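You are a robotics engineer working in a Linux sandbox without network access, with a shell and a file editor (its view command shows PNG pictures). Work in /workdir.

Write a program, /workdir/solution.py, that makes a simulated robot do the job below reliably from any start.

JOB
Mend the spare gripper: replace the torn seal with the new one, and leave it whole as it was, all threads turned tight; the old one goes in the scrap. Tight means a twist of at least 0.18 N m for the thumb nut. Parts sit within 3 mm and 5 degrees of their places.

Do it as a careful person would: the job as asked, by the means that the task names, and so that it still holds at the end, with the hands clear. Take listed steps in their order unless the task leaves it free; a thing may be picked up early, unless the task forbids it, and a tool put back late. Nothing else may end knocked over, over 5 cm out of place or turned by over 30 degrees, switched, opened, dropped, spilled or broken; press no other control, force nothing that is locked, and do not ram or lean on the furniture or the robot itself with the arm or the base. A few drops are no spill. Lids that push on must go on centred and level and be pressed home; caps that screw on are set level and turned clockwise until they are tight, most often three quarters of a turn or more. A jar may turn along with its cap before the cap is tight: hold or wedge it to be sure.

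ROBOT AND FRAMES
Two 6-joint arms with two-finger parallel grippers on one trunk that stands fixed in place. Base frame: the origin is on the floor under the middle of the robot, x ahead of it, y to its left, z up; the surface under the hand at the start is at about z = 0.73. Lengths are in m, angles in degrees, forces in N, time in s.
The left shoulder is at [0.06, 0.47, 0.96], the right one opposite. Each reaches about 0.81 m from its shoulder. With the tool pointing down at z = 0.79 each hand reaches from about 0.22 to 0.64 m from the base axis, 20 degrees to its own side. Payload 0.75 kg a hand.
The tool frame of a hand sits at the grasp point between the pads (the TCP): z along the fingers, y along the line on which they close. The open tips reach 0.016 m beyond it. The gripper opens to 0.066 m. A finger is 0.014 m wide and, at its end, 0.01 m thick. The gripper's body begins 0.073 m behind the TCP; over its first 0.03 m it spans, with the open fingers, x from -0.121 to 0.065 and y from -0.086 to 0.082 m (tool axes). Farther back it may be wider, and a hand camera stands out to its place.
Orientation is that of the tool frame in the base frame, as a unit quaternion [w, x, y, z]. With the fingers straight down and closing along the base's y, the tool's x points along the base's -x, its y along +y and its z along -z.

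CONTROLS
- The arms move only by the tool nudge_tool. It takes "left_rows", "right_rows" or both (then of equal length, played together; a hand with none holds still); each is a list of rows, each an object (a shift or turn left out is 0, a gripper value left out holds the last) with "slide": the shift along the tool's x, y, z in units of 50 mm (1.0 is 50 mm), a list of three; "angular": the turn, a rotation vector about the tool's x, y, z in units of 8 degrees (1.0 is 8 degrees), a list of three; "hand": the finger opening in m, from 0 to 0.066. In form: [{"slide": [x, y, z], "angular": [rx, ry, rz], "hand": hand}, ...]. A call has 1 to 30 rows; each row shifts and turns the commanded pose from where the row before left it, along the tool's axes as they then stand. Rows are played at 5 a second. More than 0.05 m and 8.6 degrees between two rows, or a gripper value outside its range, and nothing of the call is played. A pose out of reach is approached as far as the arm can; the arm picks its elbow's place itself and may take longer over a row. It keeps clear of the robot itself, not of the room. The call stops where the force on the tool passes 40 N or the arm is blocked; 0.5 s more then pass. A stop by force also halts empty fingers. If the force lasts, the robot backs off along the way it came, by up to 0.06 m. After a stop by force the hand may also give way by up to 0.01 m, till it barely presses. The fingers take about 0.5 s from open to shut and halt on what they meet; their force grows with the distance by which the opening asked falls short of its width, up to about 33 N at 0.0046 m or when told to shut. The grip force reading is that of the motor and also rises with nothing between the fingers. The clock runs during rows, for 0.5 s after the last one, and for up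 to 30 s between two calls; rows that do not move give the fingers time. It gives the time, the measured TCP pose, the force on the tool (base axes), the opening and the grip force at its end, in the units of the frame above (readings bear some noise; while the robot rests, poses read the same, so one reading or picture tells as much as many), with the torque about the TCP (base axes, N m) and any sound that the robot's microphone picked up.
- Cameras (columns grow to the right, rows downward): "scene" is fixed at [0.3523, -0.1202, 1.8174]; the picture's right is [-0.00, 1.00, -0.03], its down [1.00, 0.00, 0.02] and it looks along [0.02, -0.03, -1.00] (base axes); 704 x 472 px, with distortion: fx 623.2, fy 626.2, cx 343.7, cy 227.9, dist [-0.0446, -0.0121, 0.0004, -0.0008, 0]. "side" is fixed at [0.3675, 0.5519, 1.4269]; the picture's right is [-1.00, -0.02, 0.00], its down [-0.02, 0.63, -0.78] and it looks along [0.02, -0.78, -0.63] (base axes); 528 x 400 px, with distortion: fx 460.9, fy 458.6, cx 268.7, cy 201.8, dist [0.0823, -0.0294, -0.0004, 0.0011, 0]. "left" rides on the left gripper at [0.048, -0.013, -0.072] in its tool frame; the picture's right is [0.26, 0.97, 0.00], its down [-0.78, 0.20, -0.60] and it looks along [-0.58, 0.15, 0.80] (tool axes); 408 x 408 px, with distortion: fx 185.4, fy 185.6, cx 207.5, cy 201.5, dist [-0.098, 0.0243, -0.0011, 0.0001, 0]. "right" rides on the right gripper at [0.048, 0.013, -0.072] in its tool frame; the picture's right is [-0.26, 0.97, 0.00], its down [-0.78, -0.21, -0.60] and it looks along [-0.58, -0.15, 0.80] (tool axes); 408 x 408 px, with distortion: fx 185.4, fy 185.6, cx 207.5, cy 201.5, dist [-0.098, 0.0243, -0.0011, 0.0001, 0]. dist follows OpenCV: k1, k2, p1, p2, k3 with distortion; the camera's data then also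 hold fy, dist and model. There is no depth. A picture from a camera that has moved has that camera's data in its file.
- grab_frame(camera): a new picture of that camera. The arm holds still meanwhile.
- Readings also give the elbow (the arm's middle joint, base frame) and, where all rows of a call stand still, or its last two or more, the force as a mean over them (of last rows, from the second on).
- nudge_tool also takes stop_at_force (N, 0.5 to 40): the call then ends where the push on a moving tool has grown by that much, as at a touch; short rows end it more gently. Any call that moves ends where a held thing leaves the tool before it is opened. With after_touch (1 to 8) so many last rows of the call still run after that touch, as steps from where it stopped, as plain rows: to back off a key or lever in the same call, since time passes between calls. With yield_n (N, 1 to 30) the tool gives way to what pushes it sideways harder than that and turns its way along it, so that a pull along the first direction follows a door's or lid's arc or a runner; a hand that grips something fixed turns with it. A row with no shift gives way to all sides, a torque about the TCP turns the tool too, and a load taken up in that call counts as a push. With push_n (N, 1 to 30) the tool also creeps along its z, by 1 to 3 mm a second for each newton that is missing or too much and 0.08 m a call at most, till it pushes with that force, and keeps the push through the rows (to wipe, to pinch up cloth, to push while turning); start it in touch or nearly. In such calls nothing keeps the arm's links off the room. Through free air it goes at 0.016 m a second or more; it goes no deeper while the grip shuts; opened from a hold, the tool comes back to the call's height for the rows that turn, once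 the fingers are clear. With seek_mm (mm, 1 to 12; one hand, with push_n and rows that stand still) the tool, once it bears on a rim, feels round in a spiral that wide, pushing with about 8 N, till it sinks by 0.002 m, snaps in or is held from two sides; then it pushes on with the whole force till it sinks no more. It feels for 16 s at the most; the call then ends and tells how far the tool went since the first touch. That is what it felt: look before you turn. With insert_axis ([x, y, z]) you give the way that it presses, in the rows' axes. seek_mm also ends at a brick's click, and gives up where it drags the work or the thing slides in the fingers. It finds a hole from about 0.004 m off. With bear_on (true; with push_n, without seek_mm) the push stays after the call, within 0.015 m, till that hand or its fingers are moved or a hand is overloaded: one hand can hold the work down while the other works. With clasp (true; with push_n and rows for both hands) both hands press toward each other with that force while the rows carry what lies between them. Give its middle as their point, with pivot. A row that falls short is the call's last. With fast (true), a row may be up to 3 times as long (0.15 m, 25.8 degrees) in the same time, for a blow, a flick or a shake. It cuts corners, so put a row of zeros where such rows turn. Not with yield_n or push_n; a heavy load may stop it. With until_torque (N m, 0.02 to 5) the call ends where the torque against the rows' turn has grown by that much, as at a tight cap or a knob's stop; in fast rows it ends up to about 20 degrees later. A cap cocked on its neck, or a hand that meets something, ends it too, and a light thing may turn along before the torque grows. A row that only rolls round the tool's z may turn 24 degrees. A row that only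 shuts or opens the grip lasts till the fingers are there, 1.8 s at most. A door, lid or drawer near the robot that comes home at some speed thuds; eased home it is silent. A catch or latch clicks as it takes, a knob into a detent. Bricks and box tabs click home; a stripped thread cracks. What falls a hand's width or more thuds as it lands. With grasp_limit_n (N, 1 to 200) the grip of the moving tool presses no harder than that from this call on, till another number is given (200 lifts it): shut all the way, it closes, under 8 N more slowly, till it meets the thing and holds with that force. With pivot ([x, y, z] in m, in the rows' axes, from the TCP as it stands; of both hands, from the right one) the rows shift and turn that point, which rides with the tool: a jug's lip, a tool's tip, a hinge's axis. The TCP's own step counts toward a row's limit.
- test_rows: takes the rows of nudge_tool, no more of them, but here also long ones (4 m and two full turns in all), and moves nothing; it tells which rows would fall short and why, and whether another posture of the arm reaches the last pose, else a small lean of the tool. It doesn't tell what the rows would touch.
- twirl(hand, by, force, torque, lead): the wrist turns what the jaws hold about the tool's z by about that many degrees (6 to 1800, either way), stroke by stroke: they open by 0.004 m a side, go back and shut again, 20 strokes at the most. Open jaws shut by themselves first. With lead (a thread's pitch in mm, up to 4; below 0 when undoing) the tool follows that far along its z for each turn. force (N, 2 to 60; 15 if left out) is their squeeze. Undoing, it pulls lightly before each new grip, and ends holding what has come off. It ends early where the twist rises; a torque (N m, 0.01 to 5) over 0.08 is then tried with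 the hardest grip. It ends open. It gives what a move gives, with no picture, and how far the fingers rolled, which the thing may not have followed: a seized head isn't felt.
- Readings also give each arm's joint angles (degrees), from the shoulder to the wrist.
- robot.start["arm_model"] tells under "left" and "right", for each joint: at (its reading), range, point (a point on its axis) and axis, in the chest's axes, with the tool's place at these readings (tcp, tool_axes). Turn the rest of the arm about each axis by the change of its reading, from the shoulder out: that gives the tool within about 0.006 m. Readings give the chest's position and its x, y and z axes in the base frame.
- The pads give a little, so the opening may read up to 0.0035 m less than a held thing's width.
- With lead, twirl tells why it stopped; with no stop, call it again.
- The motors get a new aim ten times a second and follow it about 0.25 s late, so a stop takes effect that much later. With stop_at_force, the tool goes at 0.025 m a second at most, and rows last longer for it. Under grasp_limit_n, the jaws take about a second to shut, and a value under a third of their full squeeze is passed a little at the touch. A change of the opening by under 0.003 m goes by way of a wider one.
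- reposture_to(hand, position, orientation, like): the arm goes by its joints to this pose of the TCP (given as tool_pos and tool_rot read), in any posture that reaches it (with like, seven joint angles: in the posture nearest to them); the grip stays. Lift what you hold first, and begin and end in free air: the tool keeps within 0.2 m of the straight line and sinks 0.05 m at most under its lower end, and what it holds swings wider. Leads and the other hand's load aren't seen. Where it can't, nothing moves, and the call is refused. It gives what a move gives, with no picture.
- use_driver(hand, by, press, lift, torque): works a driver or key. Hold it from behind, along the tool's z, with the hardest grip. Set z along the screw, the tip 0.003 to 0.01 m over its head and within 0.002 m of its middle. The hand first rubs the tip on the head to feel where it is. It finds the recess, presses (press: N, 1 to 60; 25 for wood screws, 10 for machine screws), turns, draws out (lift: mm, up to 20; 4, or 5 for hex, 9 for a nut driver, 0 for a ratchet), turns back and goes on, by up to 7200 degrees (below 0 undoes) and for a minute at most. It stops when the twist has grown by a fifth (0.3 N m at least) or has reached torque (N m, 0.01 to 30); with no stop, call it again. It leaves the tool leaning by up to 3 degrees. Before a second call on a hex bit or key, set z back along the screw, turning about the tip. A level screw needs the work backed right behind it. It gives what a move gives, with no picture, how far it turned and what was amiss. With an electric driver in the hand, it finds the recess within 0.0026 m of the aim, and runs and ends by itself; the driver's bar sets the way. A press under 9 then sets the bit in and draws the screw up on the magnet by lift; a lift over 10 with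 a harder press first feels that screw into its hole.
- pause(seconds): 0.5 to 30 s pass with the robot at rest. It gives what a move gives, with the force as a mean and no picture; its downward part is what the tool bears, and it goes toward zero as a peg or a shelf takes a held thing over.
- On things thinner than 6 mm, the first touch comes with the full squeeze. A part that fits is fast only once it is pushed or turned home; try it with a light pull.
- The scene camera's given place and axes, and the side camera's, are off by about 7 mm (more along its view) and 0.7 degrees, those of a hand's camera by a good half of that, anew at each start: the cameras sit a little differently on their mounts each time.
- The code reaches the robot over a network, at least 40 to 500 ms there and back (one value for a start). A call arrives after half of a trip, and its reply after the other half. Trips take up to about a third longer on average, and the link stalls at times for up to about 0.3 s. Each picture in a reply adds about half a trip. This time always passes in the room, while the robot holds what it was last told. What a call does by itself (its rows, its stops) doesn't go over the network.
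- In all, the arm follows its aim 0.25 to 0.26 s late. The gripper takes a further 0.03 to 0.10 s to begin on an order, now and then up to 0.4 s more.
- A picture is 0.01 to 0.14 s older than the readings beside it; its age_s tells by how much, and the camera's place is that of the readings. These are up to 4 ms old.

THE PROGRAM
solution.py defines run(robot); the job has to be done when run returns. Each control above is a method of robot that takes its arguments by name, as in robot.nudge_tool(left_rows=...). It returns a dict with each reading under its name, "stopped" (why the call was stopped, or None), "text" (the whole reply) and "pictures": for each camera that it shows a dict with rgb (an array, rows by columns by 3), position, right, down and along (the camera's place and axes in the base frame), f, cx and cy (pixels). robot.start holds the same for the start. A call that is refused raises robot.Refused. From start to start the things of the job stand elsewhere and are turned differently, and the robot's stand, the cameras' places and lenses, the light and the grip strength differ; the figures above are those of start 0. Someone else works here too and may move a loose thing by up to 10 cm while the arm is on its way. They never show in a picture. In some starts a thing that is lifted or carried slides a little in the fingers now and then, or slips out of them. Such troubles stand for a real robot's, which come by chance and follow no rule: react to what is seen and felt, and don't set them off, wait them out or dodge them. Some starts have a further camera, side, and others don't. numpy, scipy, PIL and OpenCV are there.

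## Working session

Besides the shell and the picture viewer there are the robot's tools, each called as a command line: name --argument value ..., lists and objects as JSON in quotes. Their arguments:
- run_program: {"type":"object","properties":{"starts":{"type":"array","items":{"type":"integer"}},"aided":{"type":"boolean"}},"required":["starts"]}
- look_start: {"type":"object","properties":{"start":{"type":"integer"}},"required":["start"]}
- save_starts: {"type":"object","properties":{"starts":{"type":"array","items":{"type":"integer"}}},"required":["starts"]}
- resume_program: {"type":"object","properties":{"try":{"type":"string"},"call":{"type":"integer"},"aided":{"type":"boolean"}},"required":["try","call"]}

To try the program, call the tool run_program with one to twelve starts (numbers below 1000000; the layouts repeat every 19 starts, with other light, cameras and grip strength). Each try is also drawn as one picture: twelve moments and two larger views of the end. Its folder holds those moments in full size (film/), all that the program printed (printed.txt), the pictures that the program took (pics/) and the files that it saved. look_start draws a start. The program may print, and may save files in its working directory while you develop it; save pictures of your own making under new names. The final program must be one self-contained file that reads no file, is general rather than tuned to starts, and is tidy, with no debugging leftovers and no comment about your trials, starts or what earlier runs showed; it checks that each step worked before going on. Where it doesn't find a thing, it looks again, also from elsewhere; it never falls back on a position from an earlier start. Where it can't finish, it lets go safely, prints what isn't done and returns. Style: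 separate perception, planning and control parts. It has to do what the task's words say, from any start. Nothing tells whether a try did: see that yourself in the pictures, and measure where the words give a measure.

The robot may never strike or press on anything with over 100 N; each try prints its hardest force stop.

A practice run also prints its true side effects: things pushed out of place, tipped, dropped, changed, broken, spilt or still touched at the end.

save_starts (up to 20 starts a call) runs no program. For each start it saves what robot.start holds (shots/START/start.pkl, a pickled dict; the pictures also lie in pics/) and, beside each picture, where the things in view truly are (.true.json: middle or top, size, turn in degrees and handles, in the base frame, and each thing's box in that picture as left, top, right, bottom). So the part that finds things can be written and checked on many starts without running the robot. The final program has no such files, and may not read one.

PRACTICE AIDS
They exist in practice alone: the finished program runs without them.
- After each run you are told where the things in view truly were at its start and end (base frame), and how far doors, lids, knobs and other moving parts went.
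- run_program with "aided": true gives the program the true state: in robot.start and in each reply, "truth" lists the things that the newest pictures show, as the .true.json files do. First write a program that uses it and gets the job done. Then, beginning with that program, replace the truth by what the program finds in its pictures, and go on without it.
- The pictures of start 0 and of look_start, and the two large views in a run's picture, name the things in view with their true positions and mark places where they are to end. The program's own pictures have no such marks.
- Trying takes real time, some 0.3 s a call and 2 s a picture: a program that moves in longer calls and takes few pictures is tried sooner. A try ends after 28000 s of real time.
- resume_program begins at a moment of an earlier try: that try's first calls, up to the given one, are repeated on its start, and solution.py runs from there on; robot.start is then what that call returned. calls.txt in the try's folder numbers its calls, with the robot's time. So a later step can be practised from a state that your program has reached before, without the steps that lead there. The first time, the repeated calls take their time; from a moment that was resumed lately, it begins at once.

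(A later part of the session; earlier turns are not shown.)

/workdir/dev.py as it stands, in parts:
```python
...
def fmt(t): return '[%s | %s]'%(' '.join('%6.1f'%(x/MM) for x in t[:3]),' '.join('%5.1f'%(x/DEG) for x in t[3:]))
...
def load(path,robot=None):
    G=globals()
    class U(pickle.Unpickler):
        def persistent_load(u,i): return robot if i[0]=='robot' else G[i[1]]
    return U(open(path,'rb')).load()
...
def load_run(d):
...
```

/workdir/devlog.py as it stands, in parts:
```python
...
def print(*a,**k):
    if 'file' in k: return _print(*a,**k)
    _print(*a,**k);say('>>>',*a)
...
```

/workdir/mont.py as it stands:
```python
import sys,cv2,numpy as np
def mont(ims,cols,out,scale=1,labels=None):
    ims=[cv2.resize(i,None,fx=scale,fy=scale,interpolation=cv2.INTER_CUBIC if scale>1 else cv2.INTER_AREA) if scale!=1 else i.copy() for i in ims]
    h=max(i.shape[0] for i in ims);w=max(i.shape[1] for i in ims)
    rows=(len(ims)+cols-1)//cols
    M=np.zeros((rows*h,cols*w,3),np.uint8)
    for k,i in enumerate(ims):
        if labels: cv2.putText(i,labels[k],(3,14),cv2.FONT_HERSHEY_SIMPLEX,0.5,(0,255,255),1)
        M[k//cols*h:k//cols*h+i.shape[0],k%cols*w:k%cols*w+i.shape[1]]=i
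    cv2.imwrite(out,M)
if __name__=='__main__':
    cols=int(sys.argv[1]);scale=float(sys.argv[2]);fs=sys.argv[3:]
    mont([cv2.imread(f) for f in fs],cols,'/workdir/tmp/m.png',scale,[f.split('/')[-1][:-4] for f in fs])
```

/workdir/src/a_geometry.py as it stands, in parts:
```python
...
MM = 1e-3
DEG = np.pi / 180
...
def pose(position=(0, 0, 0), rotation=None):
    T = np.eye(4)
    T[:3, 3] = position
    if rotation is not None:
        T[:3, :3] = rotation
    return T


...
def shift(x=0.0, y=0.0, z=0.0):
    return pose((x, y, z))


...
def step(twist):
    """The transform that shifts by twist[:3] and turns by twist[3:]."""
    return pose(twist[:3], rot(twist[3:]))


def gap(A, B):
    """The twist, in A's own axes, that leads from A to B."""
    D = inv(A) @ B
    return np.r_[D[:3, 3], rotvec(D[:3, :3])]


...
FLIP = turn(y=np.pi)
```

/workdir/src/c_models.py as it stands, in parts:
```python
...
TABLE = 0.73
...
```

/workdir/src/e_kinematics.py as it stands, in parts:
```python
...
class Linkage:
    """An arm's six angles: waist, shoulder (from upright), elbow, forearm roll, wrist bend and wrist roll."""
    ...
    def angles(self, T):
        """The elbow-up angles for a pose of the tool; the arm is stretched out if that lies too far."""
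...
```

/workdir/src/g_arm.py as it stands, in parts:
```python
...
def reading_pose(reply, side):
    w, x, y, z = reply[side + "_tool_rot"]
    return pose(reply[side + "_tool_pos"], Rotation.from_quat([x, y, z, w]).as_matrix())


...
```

```bash
cd /workdir; python3 - <<'E'
from dev import *
d='runs/016_start7'
log=load_run(d);job=load(sorted(glob.glob(d+'/ck_*.pkl'))[-1])[1];arm=[x for x in job.arms if x.side=='right'][0];LK=arm.linkage
cmd=reading_pose(log[0][2],'right');n=0;prev=LK.angles(cmd)
np.set_printoptions(precision=1,suppress=True,linewidth=200)
for name,kw,r in log[1:]:
    if name in('nudge_tool','grab_frame'): n+=1
    if name!='nudge_tool' or 'right_rows' not in kw: continue
    qs=[]
    for row in kw['right_rows']:
        cmd=cmd@step(np.r_[np.array(row['slide'])*.05,np.array(row['angular'])*8*DEG]);qs.append(LK.angles(cmd))
    R=reading_pose(r,'right');q=LK.angles(R)
    ja=np.array(r['right_joint angles'])
    if n<48 or 138<n<175: print(n,len(qs),'q',np.round(q/DEG),'ja2 %.1f'%ja[2],'push',(qs[max(-2,-len(qs))]-q)/DEG,'rest',(qs[-1]-q)/DEG,'cart',(cmd[:3,3]-R[:3,3])/MM, r['stopped'] or '')
    if r['stopped']: cmd=R
    if n==149: print('ARMCMD',fmt(gap(cmd,arm.command)))
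    prev=q
print(arm.friction.state.T/DEG)
E
```

```text
1 9 q [26. -7. 99.  0. 87. 26.] ja2 0.0 push [ 0.2 -0.6  0.1 -0.2  0.1  0.2] rest [ 0.   0.2 -0.2 -0.   0.3  0. ] cart [-0.  -0.   0.2] 
5 12 q [50. 23. 64. -0. 93. 50.] ja2 0.0 push [-0.1  0.8 -1.1  0.5  0.5 -0.1] rest [-0.2  0.1 -0.7  0.4  0.3 -0.3] cart [1.4 0.8 2.9] 
7 19 q [ 47.  22.  75.   3.  81. -42.] ja2 0.0 push [-0.3 -1.  -0.1  0.4  0.1 -0.2] rest [-0.1 -0.3 -0.5  0.3  0.3  0. ] cart [0.3 0.7 4.9] 
9 30 q [ 52.  32.  60.   4.  86. 144.] ja2 0.0 push [ 0.1  0.  -0.2  0.5  0.   0.1] rest [ 0.1  0.  -0.2  0.5  0.   0.1] cart [-1.2  1.9  0.8] 
10 1 q [ 52.  32.  60.   4.  86. 144.] ja2 0.0 push [-0.1 -0.8  0.3  0.2 -0.2 -0.1] rest [-0.1 -0.8  0.3  0.2 -0.2 -0.1] cart [-0.5 -0.7  5.4] 
12 19 q [24. -8. 99.  4. 85. 26.] ja2 0.0 push [-0.2 -0.   0.   0.2  0.4 -0.3] rest [-0.   0.7 -0.3  0.   0.3 -0.1] cart [ 1.3  0.6 -1.9] 
18 19 q [ 50.  33.  64.   3.  81. -41.] ja2 0.0 push [-0.   0.3 -0.6  0.5  0.4 -0.3] rest [-0.2 -0.4 -0.3  0.3  0.2 -0.1] cart [ 0.7 -0.1  5.1] 
20 8 q [ 49.  34.  66.   3.  77. -41.] ja2 0.0 push [-0.3 -0.   0.6  0.7 -0.2 -0.2] rest [-0.2 -0.7  0.3  0.4 -0.  -0. ] cart [-0.4 -1.   4.6] 
21 11 q [ 49.  36.  72.   4.  69. -41.] ja2 0.0 push [-0.2  0.2  0.4  0.5 -0.4 -0.2] rest [-0.1 -0.5  0.   0.3 -0.2 -0.4] cart [0.3 0.8 3.7] 
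22 4 q [ 49.  36.  72.   4.  69. -41.] ja2 0.0 push [-0.1  0.2  0.   0.6 -0.3  0.1] rest [-0.1 -0.5  0.   0.4 -0.1  0.1] cart [0.3 0.8 3.9] 
23 4 q [ 49.  36.  72.   4.  69. -41.] ja2 0.0 push [-0.1 -0.  -0.   0.7 -0.1 -0.2] rest [-0.1 -0.7 -0.   0.5  0.1 -0.2] cart [-0.1  0.7  5.7] 
24 2 q [ 49.  36.  72.   4.  69. -41.] ja2 0.0 push [-0.3 -0.6 -0.1  0.5 -0.  -0.1] rest [-0.3 -0.6 -0.1  0.5 -0.  -0.1] cart [1.3 0.6 5.6] 
25 27 q [ 29.  26. 123.   4.  28.  -0.] ja2 0.0 push [ 0.4  0.8  0.5 -0.4 -0.4  0.8] rest [ 0.5  0.2  0.1 -0.2 -0.2  0.7] cart [-2.1  1.5 -1.2] 
26 2 q [ 30.  26. 123.   4.  28.   0.] ja2 0.0 push [ 0.1  0.1  0.1  0.3  0.2 -0.2] rest [ 0.1  0.1  0.1  0.3  0.2 -0.2] cart [-2.4 -0.2 -0.9] 
27 13 q [ 29.  13. 120.   4.  42.   0.] ja2 0.0 push [ 0.  -0.6 -0.6 -0.1  0.6  0.2] rest [ 0.   0.  -0.2 -0.   0.4  0.2] cart [-0.2  0.2  0.5] 
29 11 q [ 29.   5. 112.   4.  60.  30.] ja2 0.0 push [-0.  -0.7 -0.5 -0.   0.4  0.3] rest [-0.  -0.1 -0.1  0.2  0.2  0.1] cart [-0.5  0.4  1. ] 
31 19 q [ 46.  27.  73.   3.  78. 136.] ja2 0.0 push [-0.1  0.4 -0.6  0.4  0.3  0.1] rest [-0.2 -0.2 -0.2  0.6  0.  -0.1] cart [0.2 0.8 2.9] 
33 8 q [ 45.  27.  77.   4.  73. 135.] ja2 0.0 push [-0.1  0.5 -0.1  0.5  0.1 -0.1] rest [ 0.1 -0.  -0.5  0.3  0.4  0.1] cart [-0.3  1.6  2.8] 
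34 11 q [ 46.  31.  81.   4.  66. 135.] ja2 0.0 push [ 0.2  0.1  0.5  0.2 -0.3  0. ] rest [ 0.1 -0.5  0.2  0.4 -0.1 -0.2] cart [-1.4  1.1  3.2] 
35 4 q [ 45.  30.  81.   4.  66. 136.] ja2 0.0 push [-0.1  0.  -0.5  0.8  0.5 -0.1] rest [-0.1  0.  -0.5  0.6  0.3 -0.1] cart [0.6 2.  2.5] 
36 2 q [ 45.  30.  81.   4.  66. 136.] ja2 0.0 push [-0.1  0.  -0.5  0.6  0.2 -0.1] rest [-0.1  0.  -0.5  0.6  0.2 -0.1] cart [0.5 1.9 2.4] 
37 26 q [  7.  65.  46.   4.  66. 127.] ja2 0.0 push [-0.2  0.2  1.  -0.5 -0.7 -0. ] rest [-0.1 -0.4  0.7 -0.4 -0.5  0. ] cart [-0.3 -2.1  0.7] 
38 2 q [  7.  65.  46.   4.  66. 127.] ja2 0.0 push [-0.1 -0.4  0.7 -0.3 -0.4  0.2] rest [-0.1 -0.4  0.7 -0.3 -0.4  0.2] cart [-0.8 -2.1  0.7] 
39 13 q [  7.  61.  42.   5.  75. 127.] ja2 0.0 push [-0.3 -2.1  0.6 -0.3 -0.4 -0. ] rest [-0.1 -1.5  1.  -0.2 -0.6 -0.1] cart [ 0.9 -1.9  9.9] 
41 23 q [ 7. 57. 32.  4. 89.  7.] ja2 0.0 push [ 0.2 -2.1  1.  -0.5 -0.7 -0.1] rest [ 0.  -1.5  1.4 -0.3 -0.9  0. ] cart [-0.8 -0.9  7.4] 
43 20 q [53. 41. 61.  3. 75. -8.] ja2 0.0 push [-0.1 -0.2 -0.5  0.4  0.5 -0.2] rest [-0.2 -0.9 -0.2  0.6  0.3 -0. ] cart [0.2 0.3 9. ] 
45 8 q [52. 42. 63.  4. 71. -8.] ja2 0.0 push [-0.2  0.3  0.   0.4  0.1 -0.3] rest [-0.  -0.4 -0.3  0.2  0.3 -0.2] cart [0.2 0.8 5.1] 
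46 8 q [52. 44. 65.  3. 68. -8.] ja2 0.0 push [-0.   0.3 -0.1  0.3  0.1 -0.1] rest [-0.1 -0.3 -0.4  0.5  0.3  0. ] cart [0.7 1.7 5.2] 
47 3 q [52. 44. 65.  3. 69. -8.] ja2 0.0 push [-0.1 -0.5 -0.2  0.4 -0.  -0.1] rest [-0.1 -0.5 -0.2  0.4 -0.  -0.1] cart [0.9 1.2 5.1] 
139 18 q [ 48.  33.  78.   3.  66. 137.] ja2 0.0 push [ 0.2  0.3 -0.4  0.3  0.   0.7] rest [ 0.1 -0.3 -0.1  0.5 -0.1  0.6] cart [-0.8  2.2  2.9] 
141 8 q [ 48.  35.  80.   3.  62. 137.] ja2 0.0 push [0.1 0.1 0.2 0.6 0.1 1. ] rest [-0.  -0.6 -0.1  0.3  0.3  0.9] cart [-0.5  1.1  5.3] 
142 7 q [ 48.  36.  82.   3.  59. 137.] ja2 0.0 push [-0.2  0.5  0.   0.7  0.   0.5] rest [-0.1 -0.2 -0.3  0.5  0.2  0.3] cart [0.5 1.7 3.1] 
143 4 q [ 48.  36.  82.   3.  59. 138.] ja2 0.0 push [ 0.   0.3  0.   0.4 -0.2  0.3] rest [ 0.  -0.4  0.   0.6 -0.   0.3] cart [-1.3  1.7  3.1] 
144 4 q [ 48.  36.  82.   4.  59. 137.] ja2 0.0 push [ 0.1  0.4 -0.2  0.4  0.3  0.7] rest [ 0.1 -0.3 -0.2  0.1  0.2  0.7] cart [0.1 1.4 3.1] 
145 2 q [ 48.  36.  82.   3.  59. 137.] ja2 0.0 push [ 0.1 -0.2 -0.2  0.3  0.3  0.6] rest [ 0.1 -0.2 -0.2  0.3  0.3  0.6] cart [-0.4  1.5  3. ] 
146 24 q [ 34.  61.  62.   4.  54. 124.] ja2 0.0 push [-0.3 -0.3  0.9  0.2 -0.9  0.3] rest [-0.2 -1.   1.2  0.  -0.7  0.5] cart [-0.3 -2.4  3.4] 
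147 2 q [ 34.  61.  62.   4.  54. 124.] ja2 0.0 push [-0.2 -1.   1.3  0.1 -0.7  0.5] rest [-0.2 -1.   1.3  0.1 -0.7  0.5] cart [-1.3 -2.3  3.1] 
148 10 q [ 34.  57.  61.   4.  59. 124.] ja2 0.0 push [-0.1 -2.1  0.6  0.3 -0.3  0.3] rest [-0.1 -1.5  0.9  0.3 -0.4  0.3] cart [0.3 0.5 9.3] 
150 17 q [ 48.  33.  79.   3.  65. 137.] ja2 0.0 push [ 0.1 -1.1  0.2  0.3 -0.1  0.8] rest [-0.  -0.4 -0.1  0.5  0.1  0.6] cart [-0.3  1.5  4.2] 
152 8 q [ 48.  35.  80.   4.  62. 138.] ja2 0.0 push [-0.2  0.2  0.5  0.3 -0.5  0.5] rest [-0.  -0.5  0.2  0.1 -0.3  0.3] cart [0.4 0.5 2.8] 
153 8 q [ 48.  38.  82.   4.  58. 137.] ja2 0.0 push [-0.1  0.1  0.7  0.1 -0.4  0.4] rest [-0.  -0.7  0.4  0.3 -0.3  0.6] cart [-0.7 -0.1  3.2] 
154 2 q [ 48.  38.  82.   3.  58. 137.] ja2 0.0 push [-0.1 -0.6  0.4  0.4 -0.1  0.4] rest [-0.1 -0.6  0.4  0.4 -0.1  0.4] cart [-0.9  0.   3.2] 
155 30 q [-7. 62. 60.  5. 56. 97.] ja2 0.0 push [-0.5 -0.9  0.9 -0.8 -0.5  0.7] rest [-0.5 -0.3  0.9 -0.8 -1.   0.7] cart [-1.7 -7.4 -1. ] 
156 4 q [-7. 62. 59.  5. 56. 97.] ja2 0.0 push [-0.6 -0.2  1.1 -0.7 -1.2  0.4] rest [-0.4 -0.9  1.4 -0.9 -1.   0.6] cart [-2.9 -6.5  1.9] 
157 2 q [-7. 62. 59.  5. 56. 97.] ja2 0.0 push [-0.5 -1.   1.5 -0.6 -1.2  0.2] rest [-0.5 -1.   1.5 -0.6 -1.2  0.2] cart [-3.  -6.7  1.9] 
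158 10 q [-7. 59. 58.  6. 61. 97.] ja2 0.0 push [-0.5 -2.4  1.  -1.  -0.5  0.4] rest [-0.4 -1.7  1.3 -0.8 -0.7  0.3] cart [-1.  -5.8  9.4] 
160 8 q [-7. 58. 59.  4. 61. 98.] ja2 0.0 push [-0.5 -2.5  1.9 -0.6 -1.1  0.7] rest [-0.3 -1.8  1.6 -0.4 -0.9  0.5] cart [-1.7 -4.5  8.6] 
162 8 q [-7. 60. 59.  5. 58. 98.] ja2 0.0 push [-0.6 -1.   2.2 -1.1 -1.1  0.7] rest [-0.4 -1.7  2.  -0.9 -1.   0.5] cart [-3.5 -6.6  6.8] 
163 4 q [-7. 60. 59.  4. 58. 98.] ja2 0.0 push [-0.7 -2.5  1.8 -0.8 -0.9  0.4] rest [-0.5 -1.7  1.5 -0.6 -0.8  0.3] cart [-1.5 -6.7  8.9] 
164 4 q [-7. 60. 59.  4. 58. 98.] ja2 0.0 push [-0.6 -1.8  2.  -0.9 -1.1  0.5] rest [-0.4 -1.8  1.7 -0.7 -0.9  0.6] cart [-1.9 -6.3  8.6] 
165 4 q [-7. 60. 60.  4. 58. 98.] ja2 0.0 push [-0.7 -2.4  1.8 -0.7 -1.   0.4] rest [-0.5 -1.6  1.5 -0.5 -0.8  0.2] cart [-1.4 -6.2  8.2] 
166 8 q [-7. 62. 59.  4. 56. 98.] ja2 0.0 push [-0.7 -0.7  1.8 -0.9 -1.2  0.2] rest [-0.5 -1.5  1.5 -0.6 -1.1  0.3] cart [-0.8 -6.9  7.1] 
167 4 q [-7. 62. 59.  4. 56. 98.] ja2 0.0 push [-0.7 -0.9  2.1 -0.9 -1.4  0.2] rest [-0.5 -1.7  1.9 -0.6 -1.3  0.3] cart [-1.8 -6.8  7.1] 
168 4 q [-7. 62. 59.  4. 56. 98.] ja2 0.0 push [-0.5 -2.3  2.3 -0.9 -1.3  0.5] rest [-0.4 -1.6  2.  -0.6 -1.1  0.6] cart [-3.1 -5.1  6.2] 
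169 2 q [-7. 62. 59.  4. 56. 98.] ja2 0.0 push [-0.4 -1.7  2.  -0.6 -1.2  0.6] rest [-0.4 -1.7  2.  -0.6 -1.2  0.6] cart [-3.2 -5.2  6.1] 
170 17 q [ 11.  23. 111.   4.  41. 100.] ja2 0.0 push [-0.1 -1.4  0.9 -0.9 -0.1  1.2] rest [-0.2 -0.7  0.6 -0.7  0.   1. ] cart [-2.4 -3.7  1.6] 
172 1 q [ 11.  23. 111.   4.  41. 100.] ja2 0.0 push [-0.2 -1.   0.7 -0.3 -0.2  0.5] rest [-0.2 -1.   0.7 -0.3 -0.2  0.5] cart [-1.9 -2.7  2.9] 
173 17 q [ -7.  64.  55.   4.  59. 112.] ja2 0.0 push [-0.6 -0.5  1.6 -0.8 -1.6  0.8] rest [-0.4 -1.3  1.9 -0.6 -1.4  0.6] cart [-2.8 -5.6  3.1] 
174 2 q [ -7.  63.  55.   4.  59. 112.] ja2 0.0 push [-0.5 -1.3  2.  -0.7 -1.3  0.5] rest [-0.5 -1.3  2.  -0.7 -1.3  0.5] cart [-3.7 -6.2  2.5] 
[[ 0.  -1.1  0.2  0.3 -0.1  0.4]
 [ 0.1  0.7  0.3  0.2  0.1  0.2]]
```

```bash
cd /workdir; cat > t10.py <<'E'
from dev import *
from scipy.optimize import least_squares
d=sys.argv[1]
log=load_run(d);job=load(sorted(glob.glob(d+'/ck_*.pkl'))[-1])[1];arm=[x for x in job.arms if x.side=='right'][0];LK=arm.linkage
C0=cmd=reading_pose(log[0][2],'right');n=0;prev=LK.angles(cmd)
np.set_printoptions(precision=2,suppress=True,linewidth=200)
D=[]
for name,kw,r in log[1:]:
    if name in('nudge_tool','grab_frame'): n+=1
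    if name!='nudge_tool' or 'right_rows' not in kw: continue
    cs=[]
    for row in kw['right_rows']:
        cmd=cmd@step(np.r_[np.array(row['slide'])*.05,np.array(row['angular'])*8*DEG]);cs.append(cmd)
    R=reading_pose(r,'right');q=LK.angles(R)
    if r['stopped']: break
    if len(cs)>=4 and np.abs(gap(cs[-2],cs[-3])).max()<1e-6 and R[2,3]>TABLE+.045 and r['right_gripper_width']>.03:
        w=(LK.angles(cs[-2])-LK.angles(cs[-1]))/(np.array([.17,.8,.36,.18,.22,.2])*DEG)
        D.append((n,cs[-2],q,np.sign(w)*(np.abs(w)>.55)*(np.abs(q-prev)>.3*DEG)))
    prev=q
print(len(D),'C0',fmt(gap(pose(C0[:3,3])@FLIP,C0)))
def model(p,c,q,w,use):
    X=shift(*C0[:3,3])@step(np.r_[p[:3]*MM,p[3:6]*DEG]*use[0])@shift(*-C0[:3,3])
    push=(LK.angles(X@c)-q)/DEG
    s1,s12=np.sin(q[1]),np.sin(q[1]+q[2])
    sag=p[6:12].copy();play=p[12:18].copy()
    if use[1]: sag[1]+=p[18]*s1+p[19]*s12;sag[2]+=p[20]*s12
    if use[2]: play[1]+=p[21]*(s1-.5)
    return (push-sag-w*play)*(w!=0)
for use in ((0,0,0),(1,0,0),(1,1,0),(1,1,1)):
    f=lambda p:np.r_[np.concatenate([model(p,c,q,w,use) for n,c,q,w in D])/.15,p[:3]/5,p[3:6]/1,p[6:12]/.3,p[18:]/1]
    s=least_squares(f,np.zeros(22));p=s.x
    E=np.array([model(p,c,q,w,use) for n,c,q,w in D]);W=np.array([w!=0 for *_,w in D])
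    print(use,'rms',np.sqrt((E**2).sum(0)/W.sum(0)),'\n X',p[:6],'sag',p[6:12],'play',p[12:18],p[18:])
if len(sys.argv)>2:
  for (n,c,q,w),e in zip(D,E): print(n,np.round(q/DEG),w,e)
print(fmt(gap(pose(C0[:3,3])@FLIP,shift(*C0[:3,3])@step(np.r_[p[:3]*MM,p[3:6]*DEG])@shift(*-C0[:3,3])@C0)))
E
python3 t10.py runs/016_start7; ls runs
```

```text
82 C0 [   0.0    0.0    0.0 |   0.2   0.7  -0.0]
(0, 0, 0) rms [0.18 0.65 0.76 0.41 0.47 0.54] 
 X [0. 0. 0. 0. 0. 0.] sag [-0.12 -0.88  0.77  0.01 -0.28  0.66] play [ 0.26  0.85 -0.    0.4  -0.01  0.12] [0. 0. 0. 0.]
(1, 0, 0) rms [0.17 0.4  0.28 0.14 0.22 0.35] 
 X [-0.64 -1.06  5.74  0.7  -1.27  0.63] sag [-0.04 -1.42  0.03 -0.04 -0.42 -0.15] play [ 0.12  0.68  0.37 -0.04  0.15  0.13] [0. 0. 0. 0.]
(1, 1, 0) rms [0.17 0.25 0.28 0.12 0.22 0.34] 
 X [-1.16 -1.04  4.19  0.5  -1.27  0.55] sag [-0.04  0.58 -0.13 -0.21 -0.68  0.02] play [ 0.14  0.84  0.35 -0.01  0.15  0.14] [-1.21 -1.45  0.5   0.  ]
(1, 1, 1) rms [0.17 0.21 0.28 0.11 0.22 0.34] 
 X [-1.15 -1.1   3.77  0.57 -1.2   0.59] sag [-0.04  0.33 -0.16 -0.11 -0.72 -0.07] play [ 0.14  0.73  0.35 -0.01  0.15  0.14] [-0.63 -1.55  0.58  0.79]
[   1.1   -1.1   -3.8 |  -0.3  -0.5  -0.6]
002_start7
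003_start0
003_start7
004_start0
005_start0
006_start0
007_start0
008_start0
009_start0
010_start0
011_start0
012_start0
013_start0
014_start7
015_start0
015_start1
015_start10
015_start11
015_start12
015_start15
015_start17
015_start18
015_start2
015_start3
015_start5
015_start8
016_start7
```

```bash
cd /workdir; python3 t10.py runs/016_start7 v | tail -84 | cut -c1-150
```

```text
 X [-1.15 -1.1   3.77  0.57 -1.2   0.59] sag [-0.04  0.33 -0.16 -0.11 -0.72 -0.07] play [ 0.14  0.73  0.35 -0.01  0.15  0.14] [-0.63 -1.55  0.58  0.79
1 [26. -7. 99.  0. 87. 26.] [ 1. -1.  1. -0. -1.  1.] [-0.24 -0.18 -0.08 -0.    0.07 -0.77]
5 [50. 23. 64. -0. 93. 50.] [ 1.  1. -1.  1.  1.  1.] [ 0.19  0.39 -0.17  0.06  0.15 -0.46]
7 [ 47.  22.  75.   3.  81. -42.] [-1. -1.  1.  1. -1. -1.] [ 0.19 -0.07 -0.15  0.09  0.15 -0.29]
9 [ 52.  32.  60.   4.  86. 144.] [0. 0. 0. 0. 0. 0.] [ 0.  0.  0. -0. -0. -0.]
12 [24. -8. 99.  4. 85. 26.] [-1. -1.  1.  0.  1. -1.] [-0.36  0.4  -0.2   0.    0.17 -1.08]
18 [ 50.  33.  64.   3.  81. -41.] [ 1.  1. -1.  1.  1. -1.] [ 0.17 -0.06  0.03  0.06  0.14 -0.39]
20 [ 49.  34.  66.   3.  77. -41.] [-0.  1.  1.  0. -1. -0.] [-0.   -0.33  0.45  0.   -0.12 -0.  ]
21 [ 49.  36.  72.   4.  69. -41.] [-0.  1.  1.  0. -1.  1.] [ 0.   -0.03  0.14  0.   -0.24 -0.54]
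22 [ 49.  36.  72.   4.  69. -41.] [ 0.  0. -0.  0. -0.  0.] [ 0.  0.  0.  0. -0. -0.]
23 [ 49.  36.  72.   4.  69. -41.] [-0.  0.  0.  0. -0. -0.] [ 0.  0.  0.  0. -0. -0.]
29 [ 29.   5. 112.   4.  60.  30.] [-0. -1. -1. -0.  1.  1.] [-0.    0.16 -0.26  0.    0.15 -0.59]
31 [ 46.  27.  73.   3.  78. 136.] [ 1.  1. -1. -1.  1.  1.] [ 0.05  0.1  -0.07  0.05  0.07 -0.28]
33 [ 45.  27.  77.   4.  73. 135.] [-1.  1.  1.  1. -1. -1.] [ 0.28  0.32 -0.34  0.18  0.27 -0.21]
34 [ 46.  31.  81.   4.  66. 135.] [ 0.  1.  1. -0. -1.  1.] [ 0.   -0.11  0.14 -0.   -0.12 -0.36]
35 [ 45.  30.  81.   4.  66. 136.] [0. 0. 0. 0. 1. 0.] [ 0.    0.   -0.    0.    0.34 -0.  ]
41 [ 7. 57. 32.  4. 89.  7.] [ 0. -1. -1. -1.  1. -1.] [ 0.    0.33 -0.    0.05 -0.14 -0.41]
43 [53. 41. 61.  3. 75. -8.] [ 1.  1. -1. -1.  1. -1.] [ 0.09 -0.54  0.07 -0.13  0.28 -0.21]
45 [52. 42. 63.  4. 71. -8.] [-0.  1.  1.  1. -1. -0.] [ 0.    0.03 -0.21 -0.06  0.28 -0.  ]
46 [52. 44. 65.  3. 68. -8.] [ 0.  1.  1. -1. -1. -0.] [ 0.    0.09 -0.39 -0.24  0.25 -0.  ]
60 [  52.   44.   64.    3.   70. -155.] [ 0.  0. -0.  1.  1.  0.] [ 0.    0.   -0.   -0.12 -0.06 -0.  ]
65 [  53.   44.   63.    3.   71. -154.] [ 0.  0. -0.  0. -1.  0.] [ 0.    0.    0.    0.   -0.43 -0.  ]
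66 [  53.   45.   63.    3.   71. -154.] [ 0.  0.  0.  0. -0.  0.] [ 0.  0. -0.  0. -0. -0.]
71 [  52.   45.   62.    3.   71. -155.] [-0.  1.  0.  0.  1.  0.] [ 0.    0.02 -0.    0.    0.02 -0.  ]
76 [  53.   45.   62.    4.   72. -155.] [ 0.  1.  0.  1. -0.  0.] [ 0.   -0.18  0.   -0.11 -0.    0.  ]
89 [ 44.  25. 119.   3.  32.  45.] [ 0. -1. -1.  0.  1. -1.] [ 0.    0.33  0.05  0.    0.02 -0.01]
91 [ 41.  25.  88.   4.  65. 101.] [-1.  1. -1.  1.  1.  1.] [ 0.27  0.04 -0.15  0.03  0.24  0.22]
93 [ 42.  26.  90.   4.  61. 101.] [ 0.  1.  1. -0. -1.  0.] [ 0.   -0.06  0.3  -0.   -0.25  0.  ]
94 [ 42.  26.  90.   4.  62. 101.] [0. 0. 0. 0. 1. 0.] [ 0.   -0.    0.    0.   -0.39  0.  ]
95 [ 42.  28.  92.   4.  58. 101.] [ 0.  1.  1. -0. -1.  0.] [ 0.   -0.02  0.02 -0.   -0.26  0.  ]
117 [  42.   27.   92.    4.   59. -155.] [-0.  0. -0. -0. -0.  0.] [ 0.  0. -0. -0. -0.  0.]
118 [  42.   27.   92.    4.   59. -155.] [-0.  0.  0.  0. -0.  0.] [ 0.  0.  0.  0. -0.  0.]
123 [  42.   27.   92.    4.   58. -155.] [ 0.  0.  0.  0. -1.  0.] [ 0.    0.   -0.    0.    0.17 -0.  ]
128 [  42.   28.   92.    4.   59. -155.] [-0.  1.  0.  0. -0.  0.] [ 0.   -0.22  0.    0.   -0.   -0.  ]
137 [  3.  24. 123.   6.  29.  90.] [-0. -1. -1. -1.  1.  1.] [-0.   -0.01  0.25  0.01  0.05 -0.2 ]
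139 [ 48.  33.  78.   3.  66. 137.] [ 1.  1. -1. -1.  1.  1.] [ 0.27  0.13 -0.01 -0.12 -0.1   0.4 ]
141 [ 48.  35.  80.   3.  62. 137.] [ 0.  1.  1.  0. -1.  0.] [ 0.   -0.13 -0.21  0.    0.31  0.  ]
142 [ 48.  36.  82.   3.  59. 137.] [-0.  1.  1.  0. -1.  1.] [ 0.    0.26 -0.44  0.    0.2   0.22]
143 [ 48.  36.  82.   3.  59. 138.] [ 0.  0. -0. -1. -0.  0.] [ 0.    0.   -0.   -0.01 -0.    0.  ]
144 [ 48.  36.  82.   4.  59. 137.] [ 0.  0. -0.  1.  0.  0.] [ 0.    0.   -0.   -0.06  0.    0.  ]
148 [ 34.  57.  61.   4.  59. 124.] [-0. -1. -1. -0.  1.  0.] [ 0.   -0.23  0.32  0.   -0.06 -0.  ]
150 [ 48.  33.  79.   3.  65. 137.] [ 1. -1.  1. -1. -1.  1.] [ 0.17  0.17 -0.17 -0.15  0.07  0.49]
152 [ 48.  35.  80.   4.  62. 138.] [-0.  1.  1.  1. -1.  1.] [ 0.    0.04  0.09 -0.08 -0.3   0.15]
153 [ 48.  38.  82.   4.  58. 137.] [-0.  1.  1. -0. -1. -1.] [ 0.   -0.15  0.26 -0.   -0.22  0.37]
158 [-7. 59. 58.  6. 61. 97.] [-0. -1. -1. -1.  1.  0.] [-0.    0.25 -0.3  -0.01  0.24 -0.  ]
160 [-7. 58. 59.  4. 61. 98.] [-0. -1.  1. -1. -1.  1.] [-0.    0.12 -0.07  0.31 -0.04 -0.05]
170 [ 11.  23. 111.   4.  41. 100.] [ 1. -1.  1. -0. -1.  1.] [-0.3  -0.01 -0.07 -0.    0.13 -0.09]
175 [ -7.  61.  54.   4.  63. 113.] [-0. -1. -1. -0.  1.  0.] [-0.    0.2  -0.5   0.    0.25 -0.  ]
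177 [ 9. 21. 90.  4. 65.  8.] [ 1. -1.  1. -1.  1. -1.] [-0.04  0.07  0.03 -0.04  0.    0.18]
179 [ -7.  60.  55.   4.  62. -68.] [-1.  1. -1. -0.  1. -1.] [-0.01  0.16 -0.15  0.    0.27 -0.08]
189 [ 11.  23. 112.   4.  42. -80.] [ 1. -1.  1. -0. -1. -1.] [-0.31 -0.08 -0.08  0.   -0.22  0.02]
194 [ -7.  61.  53.   4.  63. -67.] [-0. -1. -1. -0.  1.  0.] [-0.   -0.22  0.38  0.   -0.09 -0.  ]
196 [ 9. 20. 91.  4. 65.  8.] [ 1. -1.  1. -1.  1.  1.] [-0.08  0.18 -0.15 -0.03  0.07  0.18]
198 [ -8.  60.  54.   4.  63. -67.] [-1.  1. -1. -0.  1. -1.] [ 0.01 -0.22  0.3   0.   -0.22  0.13]
210 [ -8.  60.  54.   4.  63. -67.] [-0. -0.  1. -1. -1.  0.] [-0.   -0.    0.26  0.12 -0.05  0.  ]
220 [ 11.  23. 112.   4.  41. -80.] [ 1. -1.  1. -0. -1. -1.] [-0.23 -0.16  0.11 -0.    0.03 -0.03]
225 [ -7.  61.  54.   4.  63. -67.] [-0. -1. -1. -0.  1.  0.] [-0.    0.01  0.06  0.    0.1  -0.  ]
227 [ 8. 21. 90.  4. 65.  8.] [ 1. -1.  1. -1.  1.  1.] [ 0.05 -0.46  0.83  0.04 -0.48  0.08]
229 [ -7.  60.  55.   4.  62. -67.] [-1.  1. -1. -0.  1. -1.] [-0.14 -0.21 -0.2   0.    0.24 -0.1 ]
239 [ 11.  22. 112.   4.  41. -80.] [ 1. -1.  1. -0. -1. -1.] [-0.07 -0.05 -0.19 -0.    0.23  0.12]
244 [ -7.  61.  54.   4.  63. -68.] [-0. -1. -1. -0.  1.  0.] [-0.   -0.11  0.05  0.   -0.05 -0.  ]
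246 [ 8. 21. 91.  4. 64.  8.] [ 1. -1.  1. -1.  1.  1.] [ 0.03  0.08 -0.36  0.06  0.23  0.19]
248 [ -7.  60.  54.   4.  63. -68.] [-1.  1. -1. -0.  1. -1.] [ 0.01 -0.19  0.15  0.   -0.27  0.21]
258 [ 11.  23. 112.   4.  41. -80.] [ 1. -1.  1. -0. -1. -1.] [-0.09 -0.09  0.11  0.   -0.13  0.06]
263 [ -7.  61.  54.   4.  63. -68.] [-0. -1. -1. -0.  1.  0.] [-0.   -0.18  0.6   0.   -0.36  0.  ]
265 [ 9. 21. 90.  4. 65.  8.] [ 1. -1.  1. -1.  1.  1.] [ 0.02 -0.42  0.54  0.05 -0.14  0.22]
267 [ -7.  59.  55.   4.  63. -68.] [-1.  1. -1. -0.  1. -1.] [-0.16 -0.02 -0.05  0.    0.02 -0.06]
279 [ -8.  60.  55.   4.  62. -68.] [-0. -0.  1. -1. -1.  0.] [-0.   -0.    0.12  0.18  0.16  0.  ]
289 [ 10.  22. 112.   4.  41. -81.] [ 1. -1.  1. -0. -1. -1.] [ 0.27  0.15 -0.18 -0.    0.    0.64]
294 [ -8.  61.  55.   4.  62. -98.] [-0. -1. -1. -0.  1.  0.] [-0.   -0.12 -0.15  0.    0.33  0.  ]
296 [ 8. 21. 91.  4. 65.  8.] [ 1. -1.  1. -1.  1.  1.] [ 0.11 -0.23  0.29  0.04 -0.19  0.46]
298 [-7. 60. 55.  4. 63. 82.] [-1.  1. -1. -0.  1.  1.] [-0.02  0.12 -0.36  0.    0.2   0.28]
308 [ 11.  22. 113.   4.  41. 100.] [ 1. -1.  1. -0. -1.  1.] [ 0.06  0.16 -0.43 -0.    0.15  0.24]
313 [ -7.  61.  53.   4.  63. 112.] [-0. -1. -1. -0.  1.  0.] [-0.   -0.07  0.74  0.   -0.7   0.  ]
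315 [ 9. 20. 91.  4. 65.  8.] [ 1. -1.  1. -1.  1. -1.] [ 0.01  0.18  0.   -0.02  0.01  0.25]
317 [ -8.  59.  56.   4.  63. -68.] [-1.  1. -1. -0.  1. -1.] [ 0.08  0.54 -0.52  0.   -0.03  0.23]
325 [ 11.  23. 112.   4.  41. -80.] [ 1. -1.  1. -0. -1. -1.] [-0.03  0.19 -0.12  0.   -0.1   0.4 ]
330 [ -7.  61.  55.   4.  62. -98.] [-0. -1. -1. -0.  1.  0.] [-0.   -0.22  0.03  0.    0.29 -0.  ]
332 [ 9. 21. 91.  4. 65.  8.] [ 1. -1.  1. -1.  1.  1.] [-0.04  0.1   0.09  0.01 -0.29  0.3 ]
334 [-7. 60. 55.  4. 63. 82.] [-1.  1. -1. -0.  1.  1.] [-0.15  0.23 -0.37  0.   -0.08 -0.06]
344 [ 11.  22. 112.   4.  41. 100.] [ 1. -1.  1. -0. -1.  1.] [-0.21 -0.    0.02  0.   -0.08 -0.02]
349 [ -7.  60.  55.   4.  63. 112.] [-0. -1. -1. -0.  1.  0.] [-0.    0.16  0.03  0.   -0.25 -0.  ]
351 [ 24.  -9. 100.   3.  84.  24.] [ 1. -1. -1. -1.  1. -1.] [ 0.15 -0.27  0.16 -0.17 -0.03  0.24]
[   1.1   -1.1   -3.8 |  -0.3  -0.5  -0.6]
```

```bash
cd /workdir; cat > t10.py <<'E'
from dev import *
from scipy.optimize import least_squares
np.set_printoptions(precision=2,suppress=True,linewidth=200)
job=load('runs/016_start7/ck_05.pkl')[1]
def data(d,side):
    log=load(d+'/log.pkl');st=log[0][2]
    chest=pose(st["chest position"], Rotation.from_matrix(np.array(st["chest axes"]).T).as_matrix());LK=Linkage(st['arm_model'][side],chest)
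    cmd=reading_pose(st,side);n=0;prev=LK.angles(cmd);D=[]
    for name,kw,r in log[1:]:
        if name in('nudge_tool','grab_frame'): n+=1
        if name!='nudge_tool' or side+'_rows' not in kw: continue
        cs=[]
        for row in kw[side+'_rows']:
            cmd=cmd@step(np.r_[np.array(row['slide'])*.05,np.array(row['angular'])*8*DEG]);cs.append(cmd)
        R=reading_pose(r,side);q=LK.angles(R)
        if r['stopped']: break
        if len(cs)>=7 and np.abs(gap(cs[-2],cs[-3])).max()<1e-6 and R[2,3]>TABLE+.045 and r[side+'_gripper_width']>.03:
            w=(LK.angles(cs[-2])-LK.angles(cs[-1]))/(np.array([.17,.8,.36,.18,.22,.2])*DEG)
            last=(LK.angles(cs[-2])-LK.angles(cs[-7]))*np.sign(w)/DEG
            D.append((n,cs[-2],q,np.sign(w)*(np.abs(w)>.55)*(last>np.array([.6,2.2,1.1,.6,.7,.7]))))
        prev=q
    return LK,reading_pose(st,side),D
sets=[]
LK,C0,D=data('runs/016_start7','right')
sets+=[(LK,C0,[x for x in D if x[0]<50]),(LK,C0,[x for x in D if x[0]>136])]
for d in sorted(glob.glob('runs/015*')):
    for side in ('left','right'): sets.append(data(d,side))
def model(p,x,LK,C0,c,q,w):
    X=shift(*C0[:3,3])@step(np.r_[x[:3]*MM,x[3:6]*DEG])@shift(*-C0[:3,3])
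    push=(LK.angles(X@c)-q)/DEG
    s1,s12=np.sin(q[1]),np.sin(q[1]+q[2])
    sag=p[:6].copy();play=p[6:12].copy()
    sag[1]+=p[12]*s1+p[13]*s12;sag[2]+=p[14]*s12;play[1]+=p[15]*s1;play[2]+=p[16]*s1
    return (push-sag-w*play)*(w!=0)
def res(v): return [model(v[:17],v[17+6*i:23+6*i],LK,C0,c,q,w) for i,(LK,C0,D) in enumerate(sets) for n,c,q,w in D]
N=17+6*len(sets)
f=lambda v:np.r_[np.concatenate(res(v))/.15,(v[17:].reshape(-1,6)/[4,4,6,.7,.7,.7]).ravel(),v[:6]/.05,v[12:17]/1]
v=least_squares(f,np.zeros(N)).x
E=np.array(res(v));W=np.array([w!=0 for *_,D in sets for *_,w in D])
print('n',W.sum(0),'rms',np.sqrt((E**2).sum(0)/W.sum(0)),'sag',v[:6],'play',v[6:12],v[12:17])
for i,(LK,C0,D) in enumerate(sets):
    x=v[17+6*i:23+6*i];C=shift(*C0[:3,3])@step(np.r_[x[:3]*MM,x[3:6]*DEG])@shift(*-C0[:3,3])@C0
    if i<12: print(len(D),x,'start cmd',C[:3,3]/MM,fmt(gap(pose(C[:3,3])@FLIP,C)),'read',fmt(gap(pose(C0[:3,3])@FLIP,C0))[-20:])
E
python3 t10.py
```

```text
n [101  87 107   6 131 114] rms [0.12 0.19 0.21 0.15 0.18 0.18] sag [-0.01  0.01 -0.02 -0.03 -0.   -0.03] play [0.1  0.6  0.39 0.04 0.15 0.16] [-1.16 -0.3  -0.43  0.6   0.04]
16 [ 0.5  -0.38  4.64  0.02 -1.09  0.17] start cmd [ 386.3  -325.68 1110.64] [   0.0    0.0    0.0 |   0.2  -0.4  -0.2] read |   0.2   0.7  -0.0]
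47 [ 1.47 -0.49  4.76  0.64 -0.73  0.66] start cmd [ 387.27 -325.79 1110.76] [   0.0    0.0    0.0 |  -0.4  -0.0  -0.7] read |   0.2   0.7  -0.0]
3 [ 0.62 -0.35  8.86 -1.22 -0.35  0.15] start cmd [ 285.72   41.45 1078.36] [   0.0    0.0    0.0 |   0.4   0.1   0.1] read |  -0.8   0.5   0.2]
5 [ 0.48 -1.51  1.75 -0.19 -0.62 -0.07] start cmd [ 275.48 -223.81 1132.45] [   0.0    0.0    0.0 |   0.6  -0.2  -0.2] read |   0.5   0.5  -0.2]
3 [ 0.11 -1.98  8.61 -1.3  -0.42  0.02] start cmd [ 345.61   66.32 1017.91] [   0.0    0.0    0.0 |   0.6   0.1   0.2] read |  -0.7   0.6   0.2]
5 [-0.91 -0.2   1.85  0.19 -0.44 -0.04] start cmd [ 320.49 -268.2  1121.55] [   0.0    0.0    0.0 |   0.3   0.1  -0.1] read |   0.5   0.6  -0.1]
3 [ 1.23 -0.82  9.73 -1.06 -0.65  0.02] start cmd [ 289.13    2.48 1018.43] [   0.0    0.0    0.0 |   0.1  -0.2   0.3] read |  -0.9   0.5   0.3]
5 [-0.6   1.02  3.49  0.9  -0.21 -0.11] start cmd [ 361.7  -350.18 1099.59] [   0.0    0.0    0.0 |  -0.6   0.4  -0.0] read |   0.3   0.6  -0.1]
3 [ 0.5  -0.26  9.81 -1.24 -0.22  0.06] start cmd [ 352.1    19.74 1018.41] [   0.0    0.0    0.0 |   0.3   0.2   0.2] read |  -0.9   0.5   0.2]
5 [ 0.95  0.92  3.38  0.58 -0.44  0.03] start cmd [ 389.45 -330.98 1051.68] [   0.0    0.0    0.0 |  -0.1   0.1  -0.3] read |   0.5   0.6  -0.2]
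3 [-0.79 -0.67  8.22 -1.11 -0.13  0.04] start cmd [ 285.61   35.83 1046.02] [   0.0    0.0    0.0 |   0.3   0.2   0.4] read |  -0.8   0.3   0.5]
5 [-0.42  1.25  3.22  0.58 -0.57 -0.18] start cmd [ 414.78 -423.45 1046.02] [   0.0    0.0    0.0 |  -0.5   0.2   0.1] read |   0.1   0.8  -0.1]
```

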